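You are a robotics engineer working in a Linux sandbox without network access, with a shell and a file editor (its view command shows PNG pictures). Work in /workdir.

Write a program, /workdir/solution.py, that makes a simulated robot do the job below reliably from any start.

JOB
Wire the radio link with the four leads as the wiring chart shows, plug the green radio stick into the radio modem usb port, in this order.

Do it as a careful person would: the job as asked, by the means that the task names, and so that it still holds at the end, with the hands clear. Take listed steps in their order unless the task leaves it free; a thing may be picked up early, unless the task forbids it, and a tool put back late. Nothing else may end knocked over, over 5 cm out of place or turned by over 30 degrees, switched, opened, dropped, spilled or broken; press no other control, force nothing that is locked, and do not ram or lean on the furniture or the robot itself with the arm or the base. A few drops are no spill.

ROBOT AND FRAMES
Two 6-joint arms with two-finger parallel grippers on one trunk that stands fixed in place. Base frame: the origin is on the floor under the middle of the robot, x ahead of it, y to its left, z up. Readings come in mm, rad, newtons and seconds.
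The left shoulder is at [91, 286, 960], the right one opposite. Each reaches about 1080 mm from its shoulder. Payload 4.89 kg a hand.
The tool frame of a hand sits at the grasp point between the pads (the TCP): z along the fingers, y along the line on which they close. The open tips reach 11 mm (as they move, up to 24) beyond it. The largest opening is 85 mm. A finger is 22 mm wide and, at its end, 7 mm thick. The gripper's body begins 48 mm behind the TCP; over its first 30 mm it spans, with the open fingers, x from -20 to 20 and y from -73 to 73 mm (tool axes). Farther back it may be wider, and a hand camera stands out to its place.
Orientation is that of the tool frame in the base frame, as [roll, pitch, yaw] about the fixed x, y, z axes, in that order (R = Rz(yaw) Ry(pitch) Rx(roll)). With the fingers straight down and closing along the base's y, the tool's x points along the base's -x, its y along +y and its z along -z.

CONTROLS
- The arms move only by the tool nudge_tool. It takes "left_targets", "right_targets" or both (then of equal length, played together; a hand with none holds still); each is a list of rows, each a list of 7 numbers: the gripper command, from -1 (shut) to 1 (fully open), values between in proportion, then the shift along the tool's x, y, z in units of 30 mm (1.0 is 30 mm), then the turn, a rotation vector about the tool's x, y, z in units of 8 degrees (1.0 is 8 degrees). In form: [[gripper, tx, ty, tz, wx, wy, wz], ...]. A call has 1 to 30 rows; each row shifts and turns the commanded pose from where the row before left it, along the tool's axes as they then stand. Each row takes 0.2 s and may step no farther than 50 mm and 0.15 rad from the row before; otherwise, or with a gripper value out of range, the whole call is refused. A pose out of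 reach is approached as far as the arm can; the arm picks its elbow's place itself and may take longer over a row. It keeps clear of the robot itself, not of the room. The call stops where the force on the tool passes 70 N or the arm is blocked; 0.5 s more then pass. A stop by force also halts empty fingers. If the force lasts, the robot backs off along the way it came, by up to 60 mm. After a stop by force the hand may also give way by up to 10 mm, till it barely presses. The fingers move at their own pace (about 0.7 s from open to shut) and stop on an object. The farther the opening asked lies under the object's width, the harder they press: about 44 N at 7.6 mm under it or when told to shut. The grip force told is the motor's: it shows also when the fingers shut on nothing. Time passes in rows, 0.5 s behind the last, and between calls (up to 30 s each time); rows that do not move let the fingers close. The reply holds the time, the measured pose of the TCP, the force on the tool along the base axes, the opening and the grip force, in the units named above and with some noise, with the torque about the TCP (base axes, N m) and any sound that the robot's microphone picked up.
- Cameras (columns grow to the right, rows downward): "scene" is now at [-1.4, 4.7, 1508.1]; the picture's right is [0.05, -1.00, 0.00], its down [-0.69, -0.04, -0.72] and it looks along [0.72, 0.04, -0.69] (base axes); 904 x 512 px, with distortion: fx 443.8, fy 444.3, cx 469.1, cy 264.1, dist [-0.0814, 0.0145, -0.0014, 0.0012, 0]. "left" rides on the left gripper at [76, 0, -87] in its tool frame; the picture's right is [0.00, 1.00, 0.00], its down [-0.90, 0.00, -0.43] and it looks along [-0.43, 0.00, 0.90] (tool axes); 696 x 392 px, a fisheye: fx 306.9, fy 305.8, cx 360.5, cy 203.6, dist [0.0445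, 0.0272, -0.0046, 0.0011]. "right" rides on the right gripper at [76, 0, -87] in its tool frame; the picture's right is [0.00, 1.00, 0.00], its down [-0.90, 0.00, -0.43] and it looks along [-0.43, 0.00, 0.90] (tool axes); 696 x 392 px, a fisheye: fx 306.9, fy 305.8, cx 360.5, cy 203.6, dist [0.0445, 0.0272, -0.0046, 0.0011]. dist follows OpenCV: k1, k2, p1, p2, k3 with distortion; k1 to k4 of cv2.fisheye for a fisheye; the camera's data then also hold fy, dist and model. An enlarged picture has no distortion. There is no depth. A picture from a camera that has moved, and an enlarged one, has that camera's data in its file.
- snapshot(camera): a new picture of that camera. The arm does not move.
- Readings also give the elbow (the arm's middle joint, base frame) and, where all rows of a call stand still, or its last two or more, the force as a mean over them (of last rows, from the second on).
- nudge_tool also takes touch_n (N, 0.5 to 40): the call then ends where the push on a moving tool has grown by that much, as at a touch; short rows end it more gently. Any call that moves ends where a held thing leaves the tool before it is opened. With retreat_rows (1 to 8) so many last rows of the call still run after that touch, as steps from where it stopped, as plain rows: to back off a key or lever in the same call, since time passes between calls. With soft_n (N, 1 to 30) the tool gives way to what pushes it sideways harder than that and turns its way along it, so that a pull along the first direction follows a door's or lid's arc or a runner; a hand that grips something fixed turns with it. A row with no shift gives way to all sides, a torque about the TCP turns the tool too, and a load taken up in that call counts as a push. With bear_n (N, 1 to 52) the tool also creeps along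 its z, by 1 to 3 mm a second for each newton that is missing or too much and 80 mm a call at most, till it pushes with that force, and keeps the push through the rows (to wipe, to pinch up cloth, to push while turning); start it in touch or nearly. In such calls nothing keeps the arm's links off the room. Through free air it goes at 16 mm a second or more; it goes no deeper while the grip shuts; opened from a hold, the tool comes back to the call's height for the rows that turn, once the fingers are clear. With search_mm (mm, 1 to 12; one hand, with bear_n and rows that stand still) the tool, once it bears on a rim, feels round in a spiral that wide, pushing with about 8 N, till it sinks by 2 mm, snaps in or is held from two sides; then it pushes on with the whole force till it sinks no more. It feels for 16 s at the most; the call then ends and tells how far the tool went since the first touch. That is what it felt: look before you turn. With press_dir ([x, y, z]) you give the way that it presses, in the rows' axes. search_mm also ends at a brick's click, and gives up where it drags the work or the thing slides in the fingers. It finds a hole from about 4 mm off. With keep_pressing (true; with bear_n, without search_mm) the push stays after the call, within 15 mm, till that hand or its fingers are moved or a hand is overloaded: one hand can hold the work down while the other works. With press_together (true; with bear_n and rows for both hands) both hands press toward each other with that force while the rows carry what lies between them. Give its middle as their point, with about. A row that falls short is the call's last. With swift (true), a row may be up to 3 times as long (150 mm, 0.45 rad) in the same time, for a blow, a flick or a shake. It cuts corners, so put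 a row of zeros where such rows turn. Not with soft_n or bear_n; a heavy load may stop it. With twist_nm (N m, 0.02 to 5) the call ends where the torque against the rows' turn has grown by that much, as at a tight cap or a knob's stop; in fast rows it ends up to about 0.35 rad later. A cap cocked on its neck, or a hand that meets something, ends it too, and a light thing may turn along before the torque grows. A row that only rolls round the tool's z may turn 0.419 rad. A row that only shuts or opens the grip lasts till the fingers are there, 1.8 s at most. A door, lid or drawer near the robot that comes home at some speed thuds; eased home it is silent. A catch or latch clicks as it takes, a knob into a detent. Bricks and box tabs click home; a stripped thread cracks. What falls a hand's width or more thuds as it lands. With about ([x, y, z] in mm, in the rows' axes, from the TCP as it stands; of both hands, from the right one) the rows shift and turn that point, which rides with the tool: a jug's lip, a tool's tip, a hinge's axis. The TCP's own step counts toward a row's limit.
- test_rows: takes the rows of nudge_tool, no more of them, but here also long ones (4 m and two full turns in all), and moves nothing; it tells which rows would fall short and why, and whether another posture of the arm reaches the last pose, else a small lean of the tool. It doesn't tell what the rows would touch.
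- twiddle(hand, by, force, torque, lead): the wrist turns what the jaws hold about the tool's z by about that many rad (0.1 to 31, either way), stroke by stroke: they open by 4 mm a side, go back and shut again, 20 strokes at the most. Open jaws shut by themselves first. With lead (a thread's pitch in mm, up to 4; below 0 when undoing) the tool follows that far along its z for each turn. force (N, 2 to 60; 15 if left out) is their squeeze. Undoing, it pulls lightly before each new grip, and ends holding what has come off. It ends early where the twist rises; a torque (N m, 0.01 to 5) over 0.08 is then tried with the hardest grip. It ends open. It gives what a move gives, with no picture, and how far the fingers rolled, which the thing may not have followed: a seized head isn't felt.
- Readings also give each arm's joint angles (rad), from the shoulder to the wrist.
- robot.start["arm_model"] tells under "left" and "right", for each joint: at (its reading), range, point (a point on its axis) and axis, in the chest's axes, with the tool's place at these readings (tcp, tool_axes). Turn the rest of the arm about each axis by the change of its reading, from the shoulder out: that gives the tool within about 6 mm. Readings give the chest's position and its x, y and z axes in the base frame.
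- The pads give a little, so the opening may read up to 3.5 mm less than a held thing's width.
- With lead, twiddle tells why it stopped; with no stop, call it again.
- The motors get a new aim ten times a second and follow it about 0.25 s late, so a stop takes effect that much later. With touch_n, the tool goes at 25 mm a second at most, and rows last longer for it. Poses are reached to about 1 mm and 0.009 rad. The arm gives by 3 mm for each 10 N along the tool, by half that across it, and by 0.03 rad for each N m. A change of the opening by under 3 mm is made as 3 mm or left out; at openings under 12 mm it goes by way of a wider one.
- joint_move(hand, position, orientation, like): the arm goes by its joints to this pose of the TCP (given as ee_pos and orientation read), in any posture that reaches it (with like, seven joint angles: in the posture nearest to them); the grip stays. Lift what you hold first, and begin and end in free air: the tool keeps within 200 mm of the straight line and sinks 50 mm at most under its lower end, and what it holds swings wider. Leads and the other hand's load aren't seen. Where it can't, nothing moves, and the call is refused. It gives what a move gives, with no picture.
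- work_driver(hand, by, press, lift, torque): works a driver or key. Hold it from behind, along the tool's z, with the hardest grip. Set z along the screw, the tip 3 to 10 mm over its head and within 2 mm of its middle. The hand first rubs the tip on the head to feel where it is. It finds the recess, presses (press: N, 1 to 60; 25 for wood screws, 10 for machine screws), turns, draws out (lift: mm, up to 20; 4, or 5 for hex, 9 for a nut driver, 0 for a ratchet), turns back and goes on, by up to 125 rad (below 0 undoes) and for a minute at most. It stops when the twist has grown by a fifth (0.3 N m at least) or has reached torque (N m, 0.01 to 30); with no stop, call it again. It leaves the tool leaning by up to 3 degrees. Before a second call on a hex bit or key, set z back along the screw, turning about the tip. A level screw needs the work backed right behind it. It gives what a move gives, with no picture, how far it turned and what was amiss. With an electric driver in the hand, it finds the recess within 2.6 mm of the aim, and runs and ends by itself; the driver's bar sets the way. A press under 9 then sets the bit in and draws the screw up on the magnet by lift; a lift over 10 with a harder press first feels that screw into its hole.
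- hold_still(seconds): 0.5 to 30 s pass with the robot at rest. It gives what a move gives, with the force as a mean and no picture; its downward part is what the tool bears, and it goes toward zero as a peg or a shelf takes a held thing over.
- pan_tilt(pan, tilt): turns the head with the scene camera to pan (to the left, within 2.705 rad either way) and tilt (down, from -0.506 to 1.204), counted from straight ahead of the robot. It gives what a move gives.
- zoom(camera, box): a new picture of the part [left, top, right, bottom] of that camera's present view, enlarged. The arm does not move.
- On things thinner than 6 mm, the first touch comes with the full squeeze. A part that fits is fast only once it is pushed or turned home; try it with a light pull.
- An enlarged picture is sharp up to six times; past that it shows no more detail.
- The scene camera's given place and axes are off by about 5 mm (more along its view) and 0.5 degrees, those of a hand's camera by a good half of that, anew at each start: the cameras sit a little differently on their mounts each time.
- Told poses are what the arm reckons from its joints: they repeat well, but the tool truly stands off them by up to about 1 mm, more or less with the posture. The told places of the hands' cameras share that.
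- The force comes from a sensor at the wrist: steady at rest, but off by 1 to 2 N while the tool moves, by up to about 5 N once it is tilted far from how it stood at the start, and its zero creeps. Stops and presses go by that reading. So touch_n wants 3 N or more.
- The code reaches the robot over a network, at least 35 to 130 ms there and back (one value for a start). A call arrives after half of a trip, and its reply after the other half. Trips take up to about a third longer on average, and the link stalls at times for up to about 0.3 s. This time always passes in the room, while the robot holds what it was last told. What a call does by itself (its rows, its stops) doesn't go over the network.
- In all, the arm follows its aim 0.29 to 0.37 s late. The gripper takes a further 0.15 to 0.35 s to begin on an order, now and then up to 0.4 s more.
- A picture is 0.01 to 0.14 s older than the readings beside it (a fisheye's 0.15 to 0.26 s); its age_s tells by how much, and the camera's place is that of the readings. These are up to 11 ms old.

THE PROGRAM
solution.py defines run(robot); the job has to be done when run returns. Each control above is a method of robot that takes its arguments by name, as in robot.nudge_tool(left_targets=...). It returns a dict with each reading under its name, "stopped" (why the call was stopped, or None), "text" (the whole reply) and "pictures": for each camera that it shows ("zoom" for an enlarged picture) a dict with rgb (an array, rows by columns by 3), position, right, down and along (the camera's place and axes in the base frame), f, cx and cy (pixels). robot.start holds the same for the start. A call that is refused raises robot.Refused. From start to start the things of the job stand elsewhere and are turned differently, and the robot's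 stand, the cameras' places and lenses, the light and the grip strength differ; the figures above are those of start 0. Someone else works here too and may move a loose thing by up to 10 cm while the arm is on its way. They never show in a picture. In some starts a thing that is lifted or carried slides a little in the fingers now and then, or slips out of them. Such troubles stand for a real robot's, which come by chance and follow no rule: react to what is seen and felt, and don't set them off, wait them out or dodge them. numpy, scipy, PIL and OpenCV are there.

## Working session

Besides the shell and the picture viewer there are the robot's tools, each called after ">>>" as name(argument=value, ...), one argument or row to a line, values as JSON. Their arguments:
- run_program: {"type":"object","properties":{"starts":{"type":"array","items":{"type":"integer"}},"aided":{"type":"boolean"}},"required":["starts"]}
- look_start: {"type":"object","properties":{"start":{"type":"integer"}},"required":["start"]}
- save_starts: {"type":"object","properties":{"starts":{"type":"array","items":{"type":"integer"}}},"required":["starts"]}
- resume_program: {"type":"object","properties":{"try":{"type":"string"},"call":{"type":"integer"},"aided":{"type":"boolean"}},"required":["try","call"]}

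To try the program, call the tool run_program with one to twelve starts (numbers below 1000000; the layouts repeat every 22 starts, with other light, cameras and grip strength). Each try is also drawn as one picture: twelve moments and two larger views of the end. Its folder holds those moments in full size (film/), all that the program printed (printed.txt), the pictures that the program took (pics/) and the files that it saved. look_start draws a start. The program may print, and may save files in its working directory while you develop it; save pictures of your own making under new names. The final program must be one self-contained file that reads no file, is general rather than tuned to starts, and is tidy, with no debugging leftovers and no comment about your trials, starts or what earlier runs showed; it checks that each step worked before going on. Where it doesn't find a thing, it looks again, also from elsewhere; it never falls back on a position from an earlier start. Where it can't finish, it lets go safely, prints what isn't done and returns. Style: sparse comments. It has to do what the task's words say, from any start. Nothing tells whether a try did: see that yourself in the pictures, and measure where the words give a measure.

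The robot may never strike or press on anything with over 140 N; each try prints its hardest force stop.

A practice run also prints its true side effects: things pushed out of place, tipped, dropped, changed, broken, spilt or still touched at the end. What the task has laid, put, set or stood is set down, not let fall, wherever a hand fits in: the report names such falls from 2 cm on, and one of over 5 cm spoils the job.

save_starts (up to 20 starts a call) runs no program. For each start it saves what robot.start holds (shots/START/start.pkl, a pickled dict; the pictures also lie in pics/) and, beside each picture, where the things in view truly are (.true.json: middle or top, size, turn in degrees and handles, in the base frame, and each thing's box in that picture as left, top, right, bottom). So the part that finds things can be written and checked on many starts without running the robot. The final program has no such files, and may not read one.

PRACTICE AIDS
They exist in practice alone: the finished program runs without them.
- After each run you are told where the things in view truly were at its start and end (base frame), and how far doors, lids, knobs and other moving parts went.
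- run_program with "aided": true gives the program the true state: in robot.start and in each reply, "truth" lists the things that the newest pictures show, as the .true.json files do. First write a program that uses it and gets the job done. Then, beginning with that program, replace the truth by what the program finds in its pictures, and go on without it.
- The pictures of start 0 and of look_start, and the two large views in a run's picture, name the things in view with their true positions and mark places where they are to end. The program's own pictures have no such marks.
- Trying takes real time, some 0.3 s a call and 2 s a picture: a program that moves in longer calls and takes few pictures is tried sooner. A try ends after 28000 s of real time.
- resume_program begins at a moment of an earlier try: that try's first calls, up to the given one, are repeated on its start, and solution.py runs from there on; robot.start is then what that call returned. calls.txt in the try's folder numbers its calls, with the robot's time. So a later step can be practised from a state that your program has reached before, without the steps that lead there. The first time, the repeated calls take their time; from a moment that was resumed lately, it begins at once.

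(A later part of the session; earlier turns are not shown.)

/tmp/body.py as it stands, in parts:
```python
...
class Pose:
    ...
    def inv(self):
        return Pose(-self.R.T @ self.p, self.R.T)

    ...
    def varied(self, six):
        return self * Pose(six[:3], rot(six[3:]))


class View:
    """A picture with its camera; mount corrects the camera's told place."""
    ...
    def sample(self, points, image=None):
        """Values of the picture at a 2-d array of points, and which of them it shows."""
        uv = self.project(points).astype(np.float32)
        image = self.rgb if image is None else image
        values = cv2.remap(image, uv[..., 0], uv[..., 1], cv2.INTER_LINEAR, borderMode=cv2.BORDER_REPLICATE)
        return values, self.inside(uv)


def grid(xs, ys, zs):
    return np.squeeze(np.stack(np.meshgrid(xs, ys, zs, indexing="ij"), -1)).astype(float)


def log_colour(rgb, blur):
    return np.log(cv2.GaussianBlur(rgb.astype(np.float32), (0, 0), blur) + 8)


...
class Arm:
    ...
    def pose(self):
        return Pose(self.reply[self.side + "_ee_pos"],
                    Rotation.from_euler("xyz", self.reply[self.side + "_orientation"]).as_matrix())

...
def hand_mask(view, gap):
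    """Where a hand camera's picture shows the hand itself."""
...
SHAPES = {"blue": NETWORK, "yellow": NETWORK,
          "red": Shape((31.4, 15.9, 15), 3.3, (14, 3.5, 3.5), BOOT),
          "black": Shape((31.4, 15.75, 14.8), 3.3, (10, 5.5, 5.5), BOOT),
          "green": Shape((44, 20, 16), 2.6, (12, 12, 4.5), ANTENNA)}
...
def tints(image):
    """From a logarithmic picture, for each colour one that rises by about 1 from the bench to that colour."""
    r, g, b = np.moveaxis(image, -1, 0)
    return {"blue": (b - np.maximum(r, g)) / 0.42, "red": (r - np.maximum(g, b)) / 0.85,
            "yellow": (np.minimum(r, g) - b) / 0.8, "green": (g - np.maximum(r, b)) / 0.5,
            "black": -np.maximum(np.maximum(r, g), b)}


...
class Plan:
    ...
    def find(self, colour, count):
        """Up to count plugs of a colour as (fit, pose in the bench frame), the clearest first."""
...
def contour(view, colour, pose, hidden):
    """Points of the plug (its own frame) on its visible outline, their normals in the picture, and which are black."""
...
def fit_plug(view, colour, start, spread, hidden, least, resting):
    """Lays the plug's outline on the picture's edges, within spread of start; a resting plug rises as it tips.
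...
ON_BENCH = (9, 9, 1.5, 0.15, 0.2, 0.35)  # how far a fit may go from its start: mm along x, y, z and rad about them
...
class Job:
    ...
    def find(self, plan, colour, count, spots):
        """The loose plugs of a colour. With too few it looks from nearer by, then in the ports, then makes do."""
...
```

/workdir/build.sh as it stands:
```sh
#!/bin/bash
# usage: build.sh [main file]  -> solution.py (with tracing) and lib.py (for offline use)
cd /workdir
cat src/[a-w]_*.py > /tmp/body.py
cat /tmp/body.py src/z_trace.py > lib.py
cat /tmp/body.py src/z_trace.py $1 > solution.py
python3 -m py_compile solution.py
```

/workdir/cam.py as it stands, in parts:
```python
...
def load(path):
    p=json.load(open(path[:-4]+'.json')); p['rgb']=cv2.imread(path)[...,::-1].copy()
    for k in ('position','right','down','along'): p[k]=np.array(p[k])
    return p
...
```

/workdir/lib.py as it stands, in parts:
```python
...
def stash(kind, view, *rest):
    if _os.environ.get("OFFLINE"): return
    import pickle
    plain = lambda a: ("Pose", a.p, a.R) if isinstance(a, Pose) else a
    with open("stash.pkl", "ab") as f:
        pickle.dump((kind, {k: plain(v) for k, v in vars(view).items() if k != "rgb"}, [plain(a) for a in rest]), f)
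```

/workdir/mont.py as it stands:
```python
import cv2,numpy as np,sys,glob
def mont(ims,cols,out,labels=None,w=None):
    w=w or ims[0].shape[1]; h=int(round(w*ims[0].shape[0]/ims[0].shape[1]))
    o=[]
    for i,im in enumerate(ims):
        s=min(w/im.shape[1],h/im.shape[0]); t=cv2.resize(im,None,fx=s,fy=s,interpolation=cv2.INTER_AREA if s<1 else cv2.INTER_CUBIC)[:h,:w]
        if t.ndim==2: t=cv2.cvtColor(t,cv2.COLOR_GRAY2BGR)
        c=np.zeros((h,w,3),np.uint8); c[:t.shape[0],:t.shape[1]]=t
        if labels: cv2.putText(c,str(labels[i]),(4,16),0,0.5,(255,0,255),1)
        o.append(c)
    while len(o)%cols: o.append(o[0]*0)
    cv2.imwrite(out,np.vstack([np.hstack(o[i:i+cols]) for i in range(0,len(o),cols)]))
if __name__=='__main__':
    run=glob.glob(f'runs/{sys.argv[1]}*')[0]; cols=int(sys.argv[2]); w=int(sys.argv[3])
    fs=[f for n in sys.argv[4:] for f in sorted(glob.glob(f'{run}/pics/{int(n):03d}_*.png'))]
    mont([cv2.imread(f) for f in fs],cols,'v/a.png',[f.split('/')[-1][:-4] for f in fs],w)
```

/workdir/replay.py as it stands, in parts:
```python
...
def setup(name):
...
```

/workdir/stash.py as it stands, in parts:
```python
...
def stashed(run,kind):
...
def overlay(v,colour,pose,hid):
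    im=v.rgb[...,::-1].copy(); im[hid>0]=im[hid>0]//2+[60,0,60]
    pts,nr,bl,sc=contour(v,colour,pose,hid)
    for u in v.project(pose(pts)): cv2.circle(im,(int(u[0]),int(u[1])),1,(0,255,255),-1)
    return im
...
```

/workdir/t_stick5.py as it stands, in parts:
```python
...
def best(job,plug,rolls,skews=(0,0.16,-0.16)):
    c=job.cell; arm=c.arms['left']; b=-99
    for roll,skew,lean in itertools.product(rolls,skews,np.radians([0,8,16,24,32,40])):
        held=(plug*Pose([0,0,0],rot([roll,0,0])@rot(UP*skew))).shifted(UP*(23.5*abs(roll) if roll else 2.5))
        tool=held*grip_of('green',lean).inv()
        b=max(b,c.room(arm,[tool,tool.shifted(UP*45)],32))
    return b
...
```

View /workdir/v/a.png

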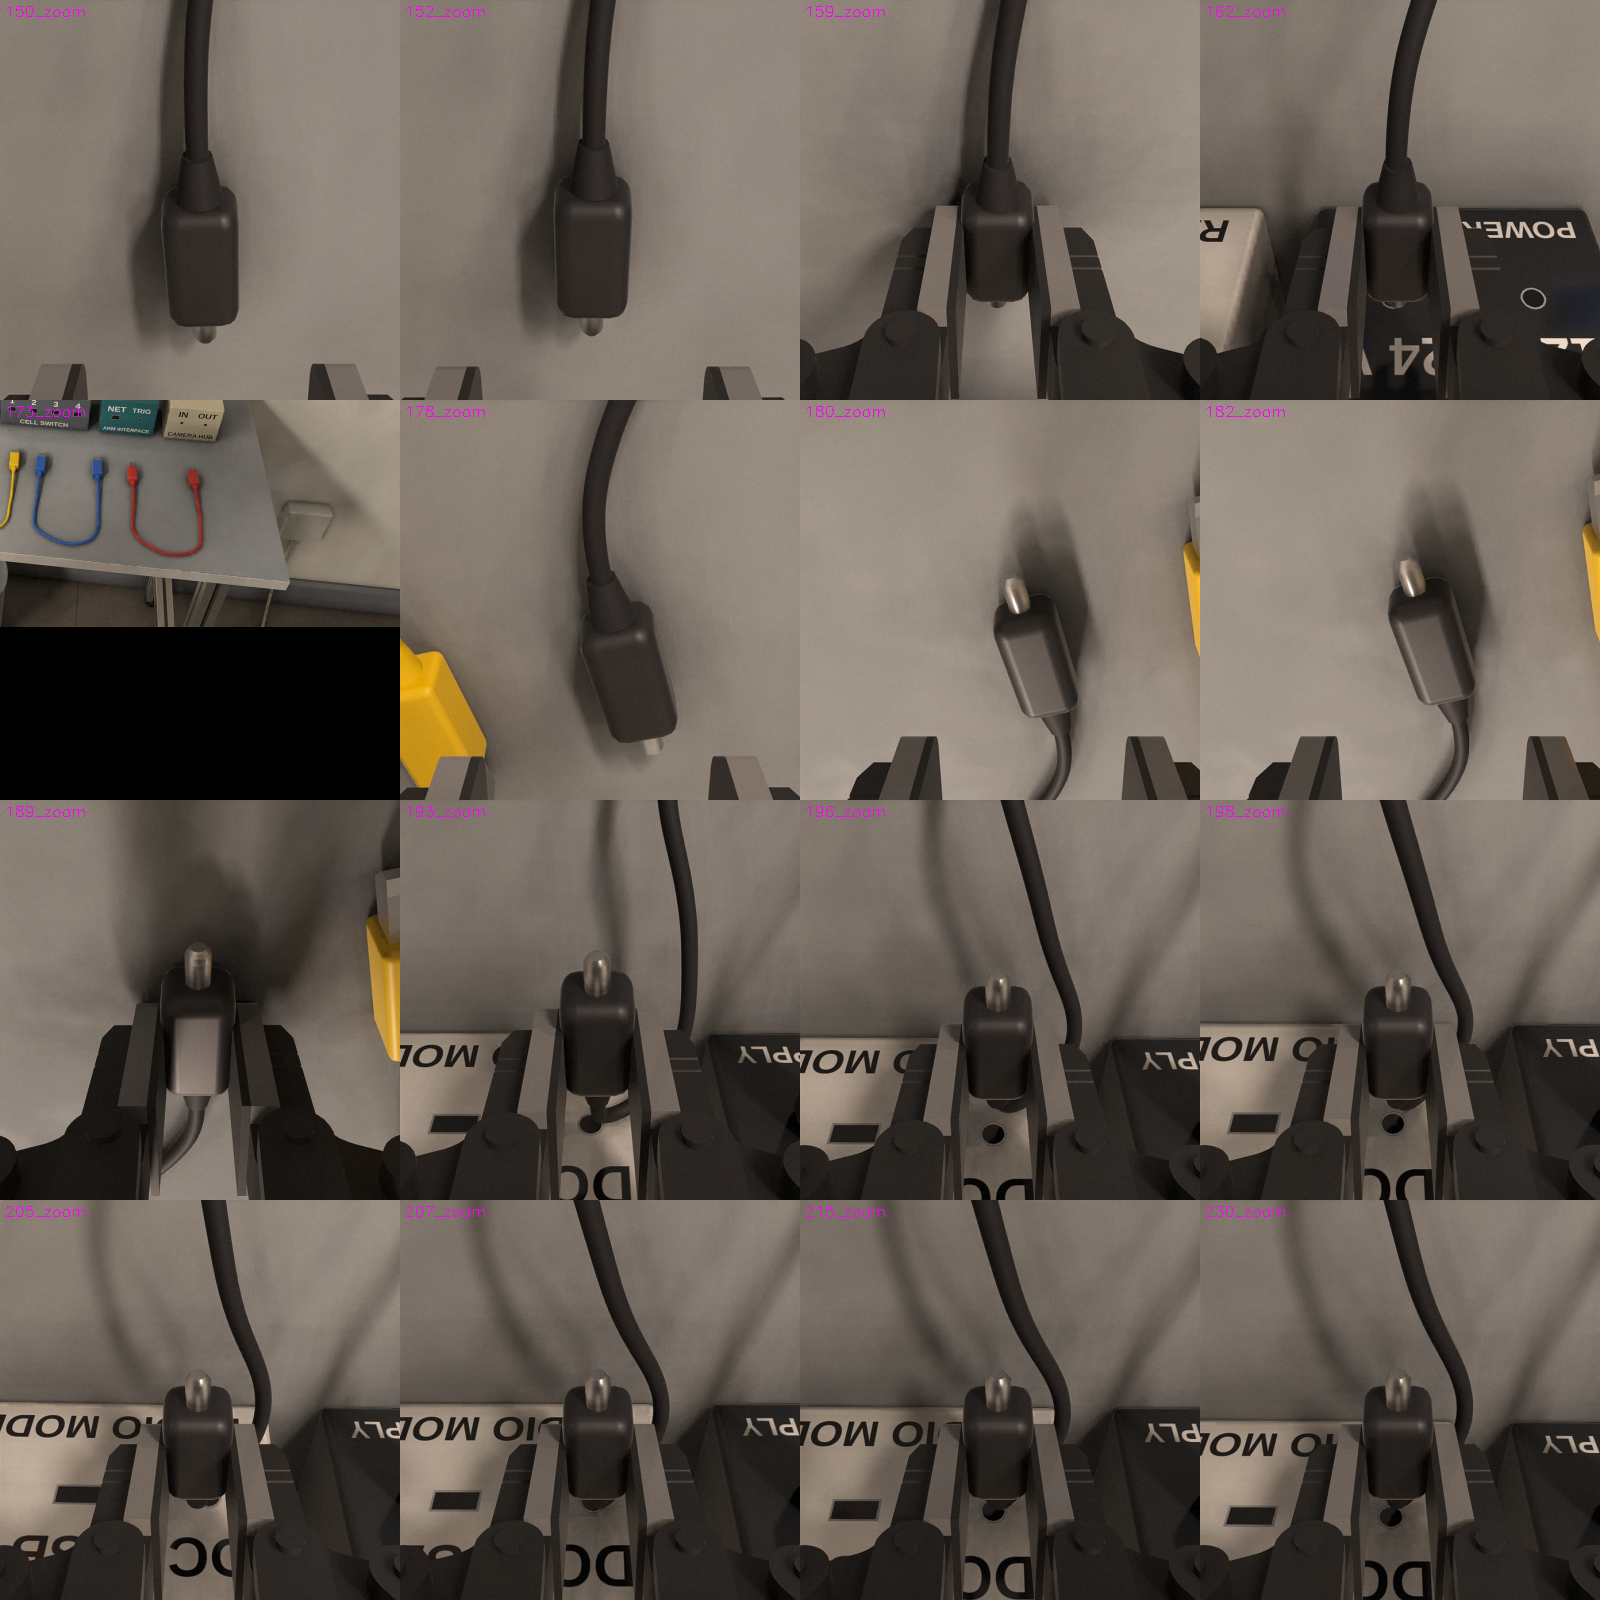

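```bash
cd /workdir && cat replay.py; cat src/z_trace.py | head -120; cat runs/040_start104/pics/178_zoom.json; ls src; cat final.py
```

```text
# replay.py RUN [N] : replays survey + the first N sorting decisions of a (tidy) run from its pictures
import os,sys,glob,pickle; os.environ['OFFLINE']='0'
import lib; from lib import *
from cam import load
def setup(name):
    run='runs/'+name[:-1] if name.endswith('$') else glob.glob(f'runs/{name}*')[0]
    files=sorted(glob.glob(run+'/pics/*.png'),key=lambda f:int(os.path.basename(f).split('_')[0]))
    class Fake: pass
    r=Fake(); r.start=pickle.load(open('shots/0/start.pkl','rb'))
    r.start['pictures']={c:load(f'{run}/pics/000_{c}.png') for c in ('scene','left','right')}
    job=Job(r); c=job.cell
    c.offsets={s:finger_offset(View(c.pictures[s]),View(c.pictures[s]).told*CAMERA.inv()) for s in ('left','right')}
    c.bench=locate_bench(View(c.pictures['scene']))
    rest=[f for f in files if not os.path.basename(f).startswith('000_')]
    last=max(i for i,f in enumerate(rest[:20]) if f.endswith('right.png'))
    for f in rest[:last+1]:
        cam=f.split('_')[-1][:-4].replace('zoom','scene'); c.note_ports(cam,View(load(f),c.mounts[cam]))
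    scenes=[f for f in rest[last+1:] if f.endswith('zoom.png') and load(f)['position'][2]>1400]
    def plan(k):
        p=Plan((BENCH_FRONT-100,BENCH_RIGHT-40),(BENCH_BACK,BENCH_LEFT+25))
        for v in sorted([View(load(f),c.mounts['scene']) for f in scenes[3*k:3*k+3]],key=lambda v:v.focal[0]): p.add(v,c.bench,c.plugged_mask(v))
        return p
    return job,plan,scenes
def picture(job,plan):
    im=np.zeros(plan.source.shape+(3,),np.uint8)
    for view in plan.views:
        v,ok=view.sample(job.cell.bench(plan.points+UP*4)); im[ok]=v[ok]
    return np.ascontiguousarray(im[::-1,::-1,::-1][170:])
if __name__=='__main__':
    log=[]; lib.trace=lambda *a: log.append(" ".join(map(lib._fmt,a)))
    Hand.transfer=lambda *a: None; Cell.look_down=lambda *a: None; Arm.can_follow=lambda *a: True
    Job.plug_in=lambda *a: log.append('PLUG IN')
    job,plan,scenes=setup(sys.argv[1]); ims=[]
    for k in range(int(sys.argv[2])):
        p=plan(k); job.cell.overview=lambda: p; log.clear(); ims.append(picture(job,p))
        try: job.wire_step()
        except Trouble as e: log.append('TROUBLE '+str(e))
        print(k,os.path.basename(scenes[3*k])[:4],*[l.replace("'","").replace('.0','') for l in log if l.startswith(('covers','moves','transfer','PLUG','TROU'))],sep=' | ')
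    from mont import mont; mont(ims[:12],3,'v/a.png',list(range(12)),520)


import os as _os
_LOG = [None]
def _fmt(a):
    if isinstance(a, (float, np.floating)): return f"{a:.2f}"
    if isinstance(a, np.ndarray): return "[" + " ".join(f"{v:.1f}" for v in a.ravel()) + "]"
    return str(a)
def trace(*a):
    line = " ".join(map(_fmt, a))
    if _os.environ.get("OFFLINE"):
        if _os.environ["OFFLINE"] == "1": print(line)
        return
    if _LOG[0] is None: _LOG[0] = open("log.txt", "w")
    print(line, file=_LOG[0], flush=True)
_TRUTH = []
def keep(reply):
    _TRUTH[:] = reply.get("truth") or []
def true_plugs(cell, colour):
    out = []
    for t in _TRUTH:
        if t["name"].startswith(colour) and ("plug" in t["name"] or "stick" in t["name"]) and "yaw" in t:
            sh = SHAPES[colour]; h = np.radians(t["yaw"] + 90)
            out.append(cell.bench.inv() * Pose.level(np.array(t["centre"]) - unit(h) * (sh.tip + sh.end) / 2, h))
    return out
_N = [0]
def show(plan, cell):
    if _os.environ.get("OFFLINE"): return
    import pickle
    _N[0] += 1
    im = np.zeros(plan.source.shape + (3,), np.uint8)
    for view in plan.views:
        v, ok = view.sample(cell.bench(plan.points + UP * 4)); im[ok] = v[ok]
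    cv2.imwrite(f"over{_N[0]:02d}.jpg", im[::-1, ::-1, ::-1][int(plan.low[0]+len(im)-(170 if len(plan.views)>3 else 70)):])
    pickle.dump((cell.bench.p, cell.bench.heading, cell.mounts, getattr(cell, "plugged", None)), open(f"over{_N[0]:02d}.pkl", "wb"))
    trace("overview", _N[0])
def draw(plan, leads):
    if _os.environ.get("OFFLINE"): return
    f = f"over{_N[0]:02d}.jpg"; im = cv2.imread(f)
    top = plan.low[0] + im.shape[0] - 1; left = plan.low[1] + im.shape[1] - 1
    for lead in leads.values():
        for x, y, r in lead.discs[::2]: cv2.circle(im, (int(left - y), int(top - x)), 1, (255, 255, 255), -1)
    cv2.imwrite(f.replace("over", "seen"), im)
def stash(kind, view, *rest):
    if _os.environ.get("OFFLINE"): return
    import pickle
    plain = lambda a: ("Pose", a.p, a.R) if isinstance(a, Pose) else a
    with open("stash.pkl", "ab") as f:
        pickle.dump((kind, {k: plain(v) for k, v in vars(view).items() if k != "rgb"}, [plain(a) for a in rest]), f)
{"position": [682.3, 274.7, 874.7], "right": [0.3349, 0.9422, -0.0032], "down": [0.7114, -0.2506, 0.6566], "along": [0.618, -0.2221, -0.7543], "f": 1293.9, "cx": 336.3, "cy": 481.4, "age_s": 0.233}a_geom.py
b_bench.py
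c_arm.py
d_hand.py
e_plugs.py
f_cell.py
g_leads.py
h_hand.py
i_job.py
x_base.py
x_close.py
x_drag.py
x_fault.py
x_flip.py
x_hand.py
x_hang.py
x_rel.py
x_roll.py
x_rows.py
x_script.py
x_slots.py
x_stick.py
x_survey.py
x_t.py
x_var.py
z_trace.py
# final.py: builds the tidy solution.py from src/ (no tracing) and lints it
import ast,glob,re,builtins
src=''.join(open(f).read().strip('\n')+'\n\n\n' for f in sorted(glob.glob('src/[a-w]_*.py')))
lines=src.split('\n'); drop=set(i for i,l in enumerate(lines) if l.rstrip().endswith('# DEBUG'))
for n in ast.walk(ast.parse(src)):
    if isinstance(n,ast.Expr) and isinstance(n.value,ast.Call) and getattr(n.value.func,'id','') in ('trace','keep','show','draw','stash'):
        drop|=set(range(n.lineno-1,n.end_lineno))
out='\n'.join(l for i,l in enumerate(lines) if i not in drop).strip('\n')+'\n'
out=re.sub(r'\n{4,}','\n\n\n',out)
open('solution.py','w').write(out)
tree=ast.parse(out)
names=[n for n in ast.walk(tree) if isinstance(n,ast.Name)]
loads={n.id for n in names if isinstance(n.ctx,ast.Load)}
attrs={n.attr for n in ast.walk(tree) if isinstance(n,ast.Attribute) and isinstance(n.ctx,ast.Load)}
defined=set(dir(builtins))|{n.id for n in names if isinstance(n.ctx,ast.Store)}|{n.arg for n in ast.walk(tree) if isinstance(n,ast.arg)}
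for n in ast.walk(tree):
    if isinstance(n,(ast.FunctionDef,ast.ClassDef)):
        defined.add(n.name)
        if n.name not in loads|attrs|{'run'} and not n.name.startswith('__'): print('unused def',n.name)
    if isinstance(n,(ast.Import,ast.ImportFrom)):
        for a in n.names:
            defined.add(a.asname or a.name)
            if (a.asname or a.name) not in loads: print('unused import',a.name)
    if isinstance(n,ast.ExceptHandler) and n.name: defined.add(n.name)
    if isinstance(n,ast.Attribute) and isinstance(n.ctx,ast.Store) and n.attr not in attrs: print('unused attr',n.attr,n.lineno)
    if isinstance(n,ast.FunctionDef):
        own=[m for m in ast.walk(n) if isinstance(m,ast.Name)]
        used={m.id for m in own if isinstance(m.ctx,ast.Load)}|{'_','self'}
        for v in {m.id for m in own if isinstance(m.ctx,ast.Store)}|{a.arg for a in n.args.args}:
            if v not in used: print('unused local',n.name,v)
for n in tree.body:
    if isinstance(n,ast.Assign):
        for m in ast.walk(n):
            if isinstance(m,ast.Name) and isinstance(m.ctx,ast.Store) and m.id not in loads: print('unused global',m.id)
print('undefined',loads-defined)
L=out.split('\n'); print(len(L),'lines; over 125:',[(i+1,len(l)) for i,l in enumerate(L) if len(l)>125])
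print([l for l in L if re.search(r'DEBUG|trace|open\(|pickle|truth',l)])
```

```bash
cd /workdir && ./build.sh && python3 final.py >/dev/null && cmp solution.py old/final_039.py; grep -n "def fit" -A22 src/h_hand.py; grep -n "def hover_over" -A16 src/h_hand.py; cat stash.py; ls runs/*/stash.pkl | wc -l; nproc; du -sh runs; df -h /workdir | tail -1
```

```text
67:    def fit(self, colour, guess, spread, shifts=((0,) * 6,), enough=0.7):
68-        """The plug near guess as a close-up shows it, or None."""
69-        bench, best = self.cell.bench, (None, 0.0)
70-        view = self.cell.look(self.arm.side, guess(corners((-50, -32, -7), (42, 32, 8))))
71-        hidden = hand_mask(view, self.arm.gap)
72-        least = 0.8 * len(contour(view, colour, bench * guess, hidden)[0])
73-        stash("fit", view, colour, bench * guess, spread, shifts, self.arm.gap)
74-        for shift in shifts:
75-            start = bench * guess.varied(np.array(shift, float))
76-            found = fit_plug(view, colour, start, spread, hidden, least, spread == ON_BENCH)
77-            if found[1] > best[1] + 0.04:
78-                best = found
79-            if best[1] > 0.9:
80-                break
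81-        trace("fit", colour, best[1], best[0] and (guess.inv() * bench.inv() * best[0]).p,
82-              best[0] and np.degrees(rotvec((guess.inv() * bench.inv() * best[0]).R)))
83-        return bench.inv() * best[0] if best[1] > enough else None
84-
85-    def hover_over(self, colour, guess, grip):
86-        """Goes over the plug and gives its pose as seen from there, or None."""
87-        starts = [(x, y, 0, 0, pitch, turn + flip) for flip in (0, np.pi) for x, y, pitch, turn in (
88-            (0, 0, 0, 0), (0, 0, 0.25, 0), (0, 10, 0, 0), (0, -10, 0, 0), (12, 0, 0, 0), (-12, 0, 0, 0),
89-            (4, 12, 0, -0.5), (4, -12, 0, 0.5))]
85:    def hover_over(self, colour, guess, grip):
86-        """Goes over the plug and gives its pose as seen from there, or None."""
87-        starts = [(x, y, 0, 0, pitch, turn + flip) for flip in (0, np.pi) for x, y, pitch, turn in (
88-            (0, 0, 0, 0), (0, 0, 0.25, 0), (0, 10, 0, 0), (0, -10, 0, 0), (12, 0, 0, 0), (-12, 0, 0, 0),
89-            (4, 12, 0, -0.5), (4, -12, 0, 0.5))]
90-        self.cell.travel(self.arm, (guess * grip.inv()).shifted(UP * HOVER))
91-        plug = self.fit(colour, lying(colour, guess), ON_BENCH, starts)
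92-        if plug is None:
93-            return None
94-        pitch = -np.arcsin(plug.R[2, 0])
95-        return lying(colour, plug, pitch if abs(pitch) > 0.05 else 0.0)
96-
97-    def close_on(self, colour, plug, grip):
98-        """Comes down round the plug and shuts in stages, which tells if anything else is between the pads."""
99-        arm, tool, width = self.arm, plug * grip.inv(), 2 * SHAPES[colour].half[1]
100-        if self.cell.room(arm, [tool], round(arm.opening)) < 0.5:
101-            raise Trouble(f"there is no room for the hand at the {colour} plug")
import os,sys,json,pickle,glob; os.environ.setdefault('OFFLINE','0')
from lib import *
from mont import mont
def un(a): return Pose(a[1],a[2]) if isinstance(a,tuple) and len(a)==3 and isinstance(a[0],str) and a[0]=='Pose' else a
def stashed(run,kind):
    run=glob.glob(f'runs/{run}*')[0]; js=[(f,json.load(open(f))) for f in sorted(glob.glob(run+'/pics/*.json')) if 'true' not in f]
    out=[]; f=open(run+'/stash.pkl','rb'); k=0
    while True:
        try: kd,vd,rest=pickle.load(f)
        except EOFError: break
        v=View.__new__(View); v.__dict__.update({a:un(b) for a,b in vd.items()})
        while k<len(js) and not (np.allclose(js[k][1]['position'],v.told.p,atol=0.06) and abs(js[k][1]['f']-v.focal[0])<0.1 and abs(js[k][1]['cx']-v.centre[0])<0.1): k+=1
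        if k>=len(js): break
        if kd==kind:
            v.file=js[k][0][:-4]+'png'; v.rgb=cv2.imread(v.file)[...,::-1].copy(); out.append((v,*map(un,rest)))
    return out
def overlay(v,colour,pose,hid):
    im=v.rgb[...,::-1].copy(); im[hid>0]=im[hid>0]//2+[60,0,60]
    pts,nr,bl,sc=contour(v,colour,pose,hid)
    for u in v.project(pose(pts)): cv2.circle(im,(int(u[0]),int(u[1])),1,(0,255,255),-1)
    return im
if __name__=='__main__':
    fits=stashed(sys.argv[1],'fit'); ims=[]; labs=[]
    for i in map(int,sys.argv[2:]):
        v,colour,guess,spread,shifts,gap=fits[i]; hid=hand_mask(v,gap); least=0.8*len(contour(v,colour,guess,hid)[0])
        res=[fit_plug(v,colour,guess.varied(np.array(s,float)),spread,hid,least,spread[0]==9) for s in shifts]
        p,sh=max(res,key=lambda r:r[1]); d=guess.inv()*p
        print(i,v.file[-12:],colour,[round(float(r[1]),2) for r in res],d.p.round(1),np.degrees(rotvec(d.R)).round(1))
        ims.append(overlay(v,colour,p,hid)[150:600,125:575]); labs.append(f'{i} {sh:.2f}')
    mont(ims,min(len(ims),3),'v/a.png',labs,500)
64
2
9.9G	runs
/dev/vda        252G   12G   70G  15% /
```

```bash
cd /workdir && python3 mont.py 040_start104 4 400 241 242 248 251 253 259 262 264 270 273 275 281 283 286 292 299 302 304 306 317
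```

```text
(no output)
```

View /workdir/v/a.png

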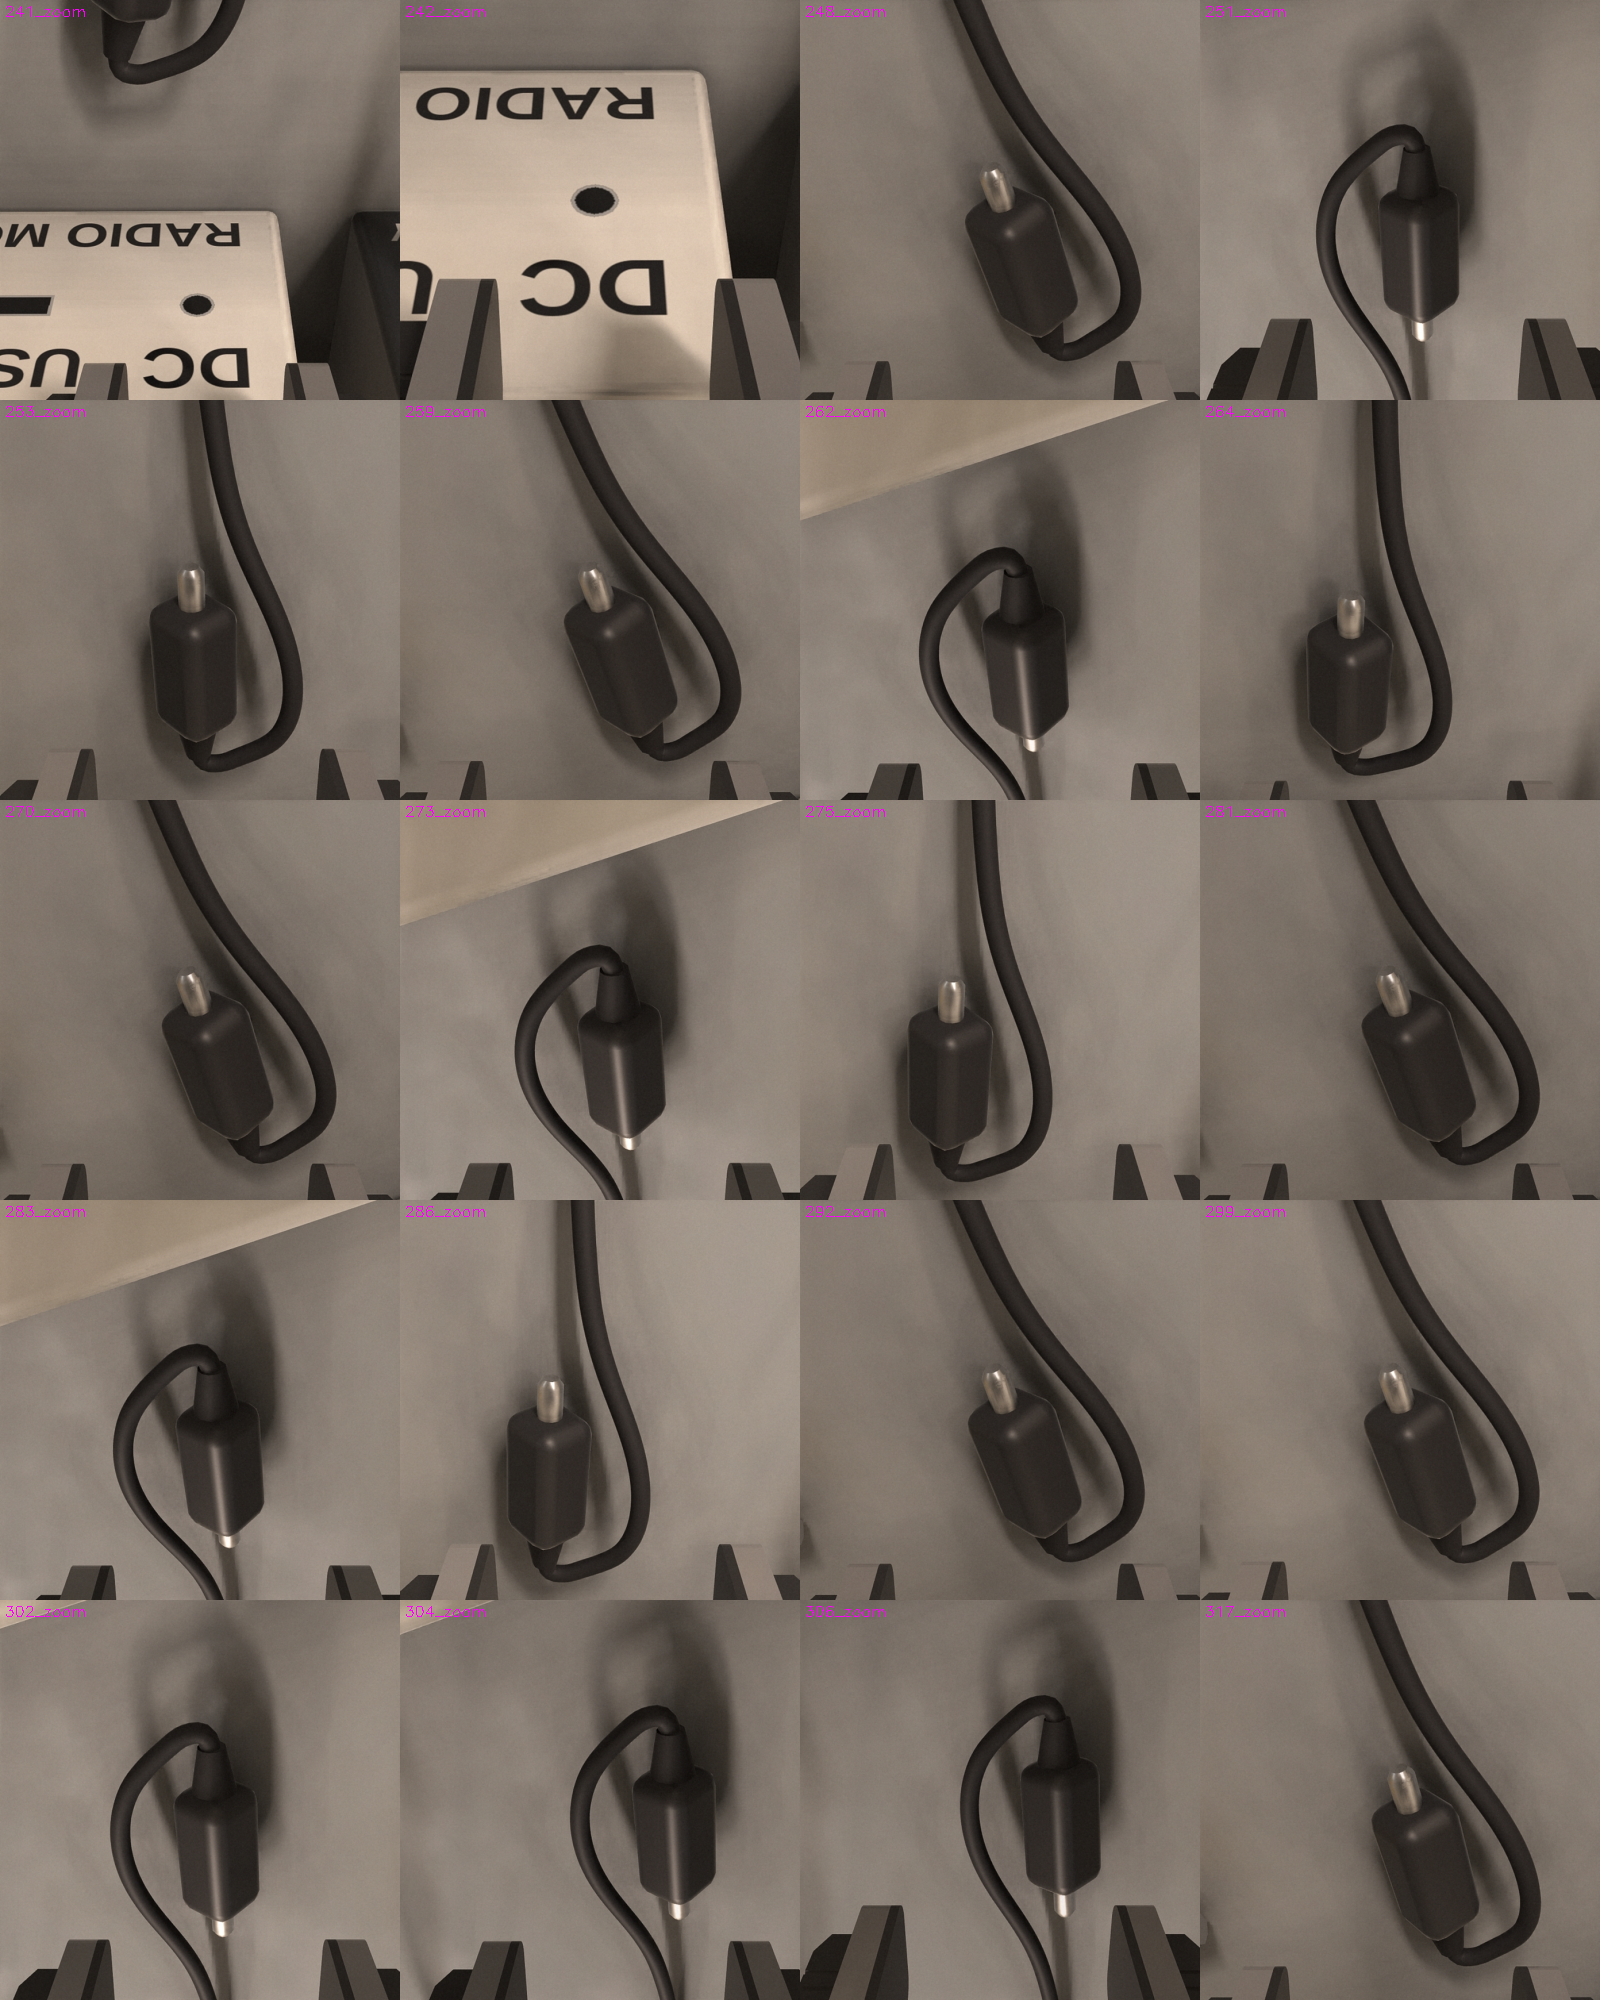

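```bash
cd /workdir && cat > t_104.py <<'E'
import os; os.environ['OFFLINE']='0'
from replay import *
from stash import overlay
from mont import mont
job,plan,scenes=setup('040_start104'); c=job.cell; c.plugged={'24V':'black'}
k=[i for i,f in enumerate(scenes) if '173_' in f][0]//3
p=plan(k); print([(f,g.p.round(),np.degrees(g.heading)) for f,g in p.find('black',2)])
guess=p.find('black',1)[0][1]
pickle.dump((c.bench.p,c.bench.heading,c.mounts),open('/tmp/c104.pkl','wb'))
v=View(load('runs/040_start104/pics/178_zoom.png'),c.mounts['left']); hid=hand_mask(v,27)
least=0.8*len(contour(v,'black',c.bench*guess,hid)[0])
starts = [(x, y, 0, 0, pitch, turn + flip) for flip in (0, np.pi) for x, y, pitch, turn in (
            (0, 0, 0, 0), (0, 0, 0.25, 0), (0, 10, 0, 0), (0, -10, 0, 0), (12, 0, 0, 0), (-12, 0, 0, 0),
            (4, 12, 0, -0.5), (4, -12, 0, 0.5))]
ims=[];labs=[]
for s in starts:
    q,sh=fit_plug(v,'black',c.bench*guess.varied(np.array(s,float)),ON_BENCH,hid,least,True)
    d=c.bench.inv()*q
    print(np.round(s,2),round(sh,2),d.p.round(1),Rotation.from_matrix(d.R).as_euler('xyz',True).round(1))
    ims.append(overlay(v,'black',q,hid)[230:680,150:600]); labs.append(f'{sh:.2f}')
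mont(ims,4,'v/a.png',labs,350)
E
python3 t_104.py
```

```text
[(np.float32(0.7354092), array([-113.,  238.,    7.]), np.float64(-19.999999999999993)), (np.float32(0.3741206), array([ -7., 444.,   7.]), np.float64(170.0))]
[0 0 0 0 0 0] 0.85 [-103.4  243.7    7.2] [-0.6  0.5 -4.6]
[0.   0.   0.   0.   0.25 0.  ] 1.0 [-102.6  243.4    6.2] [-1.   0.1 -4.8]
[ 0 10  0  0  0  0] 0.85 [-103.4  243.7    7.2] [-0.8  0.6 -4.6]
[  0 -10   0   0   0   0] 0.16 [-112.   236.9    7.5] [  0.   -0.1 -20.5]
[12  0  0  0  0  0] 0.85 [-103.2  243.6    7. ] [-0.6  0.2 -4.5]
[-12   0   0   0   0   0] 0.4 [-122.7  247.3    7.3] [ -0.2   0.6 -16.1]
[ 4.  12.   0.   0.   0.  -0.5] 0.47 [-106.   239.9    8. ] [  0.1  -2.9 -25.3]
[  4.  -12.    0.    0.    0.    0.5] 0.26 [-112.6  216.2    8.1] [ 0.9 -3.4 -3.1]
[0.   0.   0.   0.   0.   3.14] 0.74 [-103.5  243.7    7.3] [  0.7  -0.4 175. ]
[0.   0.   0.   0.   0.25 3.14] 0.92 [-102.7  243.3    6.2] [  2.3   0.5 175. ]
[ 0.   10.    0.    0.    0.    3.14] 0.71 [-106.8  243.8    7.3] [  5.6   0.4 174.3]
[  0.   -10.     0.     0.     0.     3.14] 0.25 [-117.   228.7    7.4] [-0.000e+00  1.000e-01  1.629e+02]
[12.    0.    0.    0.    0.    3.14] 0.74 [-103.3  243.7    7.1] [8.000e-01 1.000e-01 1.751e+02]
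[-12.     0.     0.     0.     0.     3.14] 0.44 [-122.5  247.3    7.4] [-1.00e-01  3.00e-01  1.64e+02]
[ 4.   12.    0.    0.    0.    2.64] 0.44 [-106.2  239.8    8.1] [  0.2   3.4 154.1]
[  4.   -12.     0.     0.     0.     3.64] 0.3 [-113.9  216.3    8.1] [ -0.7   3.3 176.9]
```

View /workdir/v/a.png

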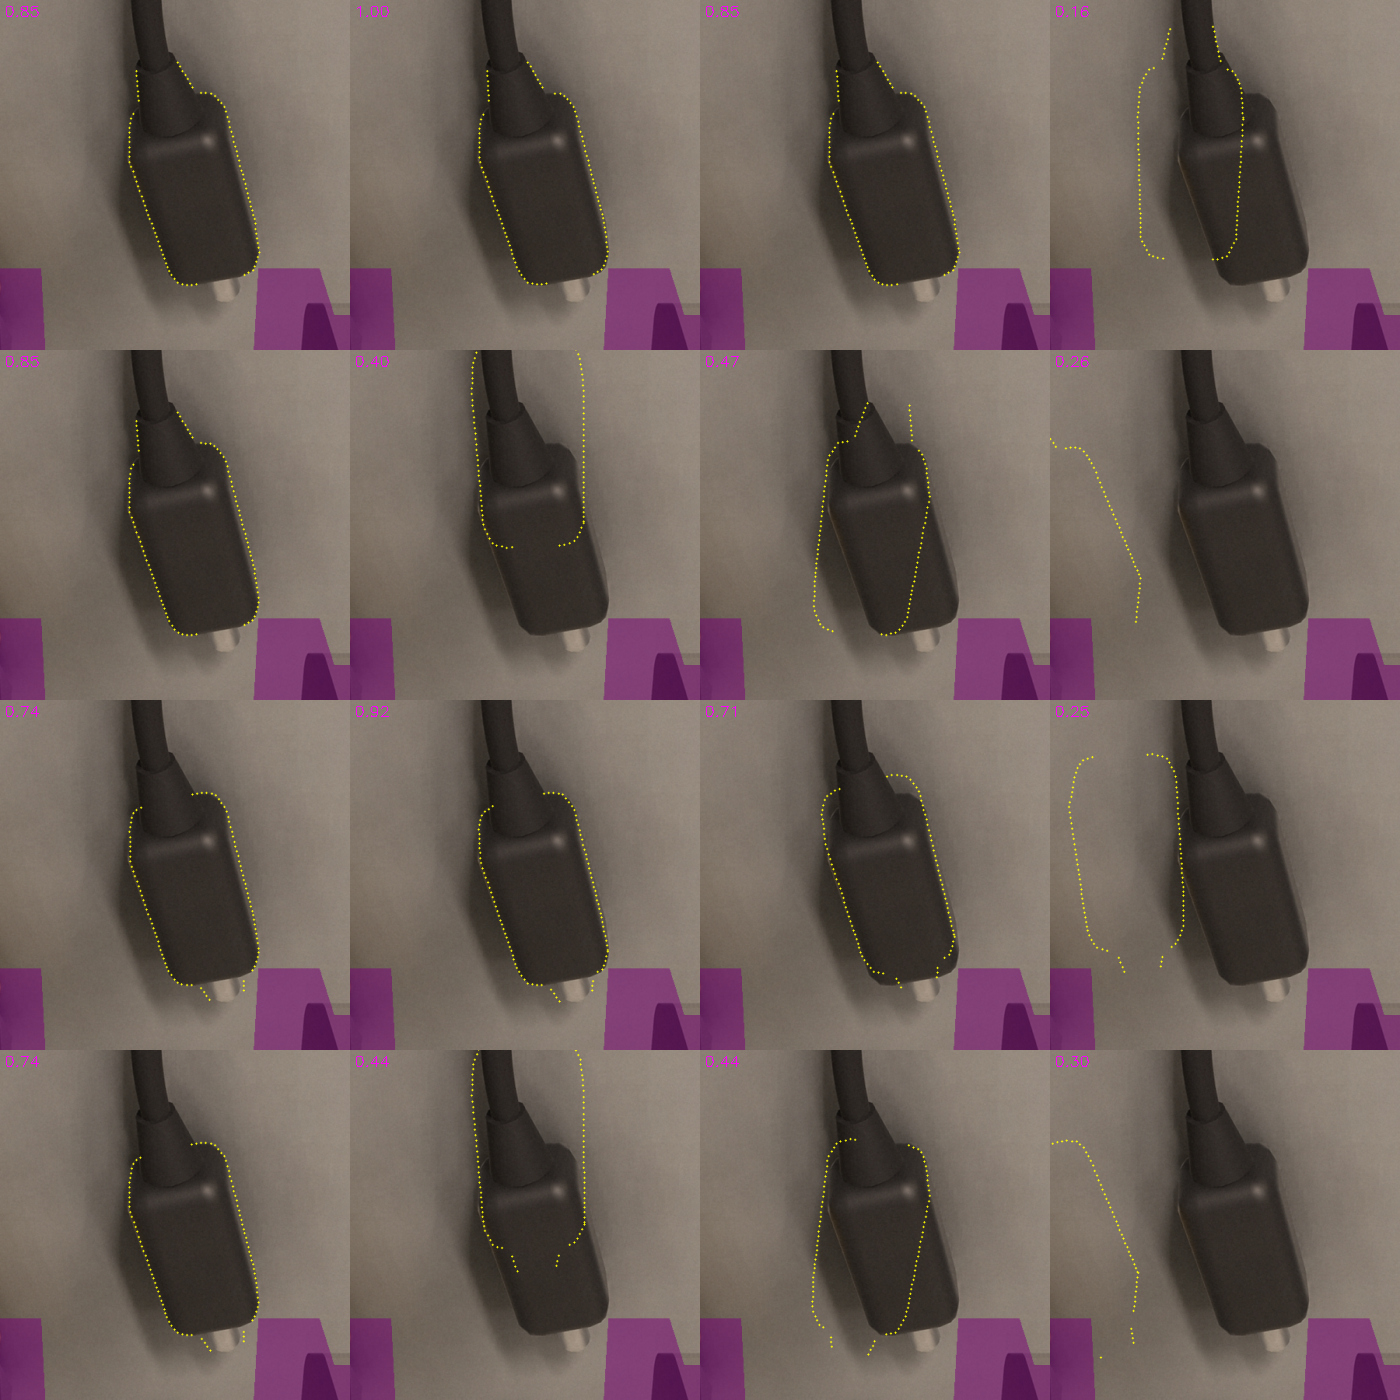

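```bash
cd /workdir && cat > t_dir.py <<'E'
import os; os.environ['OFFLINE']='0'
from stash import *
import multiprocessing as mp
def facing(view, images, colour, pose):
    shape=SHAPES[colour]
    ends = grid(shape.half[0] + np.arange(7, 14), (-1, 0, 1), 1)
    nose, tail = (view.sample(pose(ends * [way, 1, 1]), images["black" if colour == "green" else colour])[0].mean() for way in (1, -1))
    return tail-nose
def one(run):
    out=[]
    try: fits=stashed(run,'fit')
    except Exception as e: return out
    for v,colour,guess,spread,shifts,gap in fits:
        if spread[0]!=9: continue
        hid=hand_mask(v,gap); least=0.8*len(contour(v,colour,guess,hid)[0]); best=(None,0)
        for s in shifts:
            f=fit_plug(v,colour,guess.varied(np.array(s,float)),spread,hid,least,True)
            if f[1]>best[1]+0.04: best=f
            if best[1]>0.9: break
        if best[0] is None: continue
        im=tints(log_colour(v.rgb,0.7))
        out.append((v.file,colour,best[1],facing(v,im,colour,best[0]),best[0].p,best[0].R,guess.p,guess.R,gap))
    return out
if __name__=='__main__':
    runs=[os.path.basename(os.path.dirname(f))+'/../'+os.path.basename(os.path.dirname(f)) for f in sorted(glob.glob('runs/*/stash.pkl'))]
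    runs=[r for r in runs if r[:3]>='024']
    with mp.Pool(2) as P: res=sum(P.map(one,runs,1),[])
    pickle.dump(res,open('/tmp/dir.pkl','wb')); print(len(res))
E
sed -i "s|    run=glob.glob(f'runs/{run}\*')\[0\]; js=|    run=sorted(glob.glob(f'runs/{run}*'))[0]; js=|" stash.py
OMP_NUM_THREADS=1 timeout 570 python3 t_dir.py
```

```text
658
```

```bash
cd /workdir && cat > t_dir2.py <<'E'
import pickle,numpy as np
from scipy.spatial.transform import Rotation as Ro
res=pickle.load(open('/tmp/dir.pkl','rb'))
for c in ('black','yellow','blue','red','green'):
    r=[x for x in res if x[1]==c]; ok=[x for x in r if x[2]>0.7]
    f=np.array([x[3] for x in ok]); sh=np.array([x[2] for x in r]); roll=np.array([abs(np.degrees(np.arcsin(x[5][2,1]))) for x in ok])
    print(c,len(r),len(ok),'facing',np.percentile(f,[0,2,10,50,100]).round(2),'share',np.percentile(sh,[0,2,10,25,50]).round(2),'roll',np.percentile(roll,[50,90,98,100]).round(1))
for x in res:
    if x[2]<0.8 or x[3]<0.3: print(x[0].split('/')[1],x[0][-12:],x[1],round(x[2],2),round(x[3],2),np.degrees(Ro.from_matrix(x[7].T@x[5]).as_rotvec()).round())
E
python3 t_dir2.py
```

```text
black 158 158 facing [0.64 0.69 0.73 0.82 1.11] share [0.84 0.95 1.   1.   1.  ] roll [ 0.3  2.4  7.7 12.2]
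yellow 130 130 facing [1.78 1.9  1.97 2.1  2.35] share [1. 1. 1. 1. 1.] roll [0.1 0.3 0.5 0.8]
blue 114 114 facing [1.41 1.51 1.53 1.6  1.93] share [1. 1. 1. 1. 1.] roll [0.2 0.4 0.5 1.3]
red 121 121 facing [1.27 1.29 1.31 1.4  1.66] share [0.77 0.79 1.   1.   1.  ] roll [0.3 0.7 1.3 1.7]
green 135 129 facing [-0.39 -0.29  0.11  0.83  1.11] share [0.1  0.33 0.87 0.9  0.93] roll [0.4 4.3 6.7 8.1]
024_start24 404_zoom.png green 0.1 0.26 [   1.    0. -177.]
024_start36 399_zoom.png green 0.96 0.17 [ 0. -1.  5.]
024_start38 167_zoom.png green 0.87 0.09 [-1. -1. -4.]
024_start38 169_zoom.png green 0.87 0.09 [-1. -0. -0.]
030_start43 487_zoom.png red 0.79 1.4 [-0.  2.  2.]
030_start43 536_zoom.png red 0.79 1.4 [0. 2. 2.]
030_start43 584_zoom.png red 0.77 1.41 [0. 2. 2.]
030_start43 632_zoom.png red 0.79 1.41 [-0.  2.  3.]
030_start43 680_zoom.png red 0.77 1.4 [-0.  2.  3.]
030_start43 728_zoom.png red 0.79 1.44 [2. 1. 5.]
030_start43 777_zoom.png red 0.79 1.39 [-0.  2.  3.]
030_start57 469_zoom.png green 0.67 1.05 [-1. -1.  2.]
030_start57 478_zoom.png green 0.72 1.11 [-0. -1.  0.]
030_start57 485_zoom.png green 0.63 1.12 [-1. -1.  2.]
030_start60 399_zoom.png green 0.93 0.2 [ 1. -1. -4.]
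030_start60 401_zoom.png green 0.87 0.1 [-1. -1. -0.]
030_start60 409_zoom.png green 0.87 0.11 [-1. -1.  0.]
031_start7 050_zoom.png green 0.3 -0.1 [ -0.  -2. 180.]
031_start7 062_zoom.png green 0.15 0.08 [-1. -0. -0.]
031_start7 073_zoom.png green 0.35 -0.07 [  1.  -0. 171.]
035_start9 492_zoom.png green 0.86 0.29 [-4. -2. 16.]
035_start9 503_zoom.png green 0.94 0.3 [-4. -0. -1.]
035_start9 513_zoom.png green 0.92 -0.17 [-6.  0. -1.]
035_start9 515_zoom.png green 0.95 -0.18 [-4. -0.  0.]
035_start9 523_zoom.png green 0.89 -0.37 [-4. -1. -1.]
035_start9 525_zoom.png green 0.9 -0.39 [-4. -0. -0.]
035_start9 534_zoom.png green 0.95 -0.34 [-6. -0. -0.]
038_start80 412_zoom.png green 0.96 0.2 [-0. -1.  5.]
038_start81 433_zoom.png green 0.95 0.14 [-2.  0. -4.]
038_start81 435_zoom.png green 0.94 0.11 [-2. -0.  0.]
038_start81 444_zoom.png green 0.9 -0.22 [-2. -0.  3.]
038_start81 446_zoom.png green 0.89 -0.24 [-1. -0.  0.]
038_start81 454_zoom.png green 0.88 -0.19 [-2. -0.  3.]
038_start81 456_zoom.png green 0.88 -0.18 [-4. -1.  0.]
038_start86 411_zoom.png green 0.95 0.29 [-0. -0. -0.]
```

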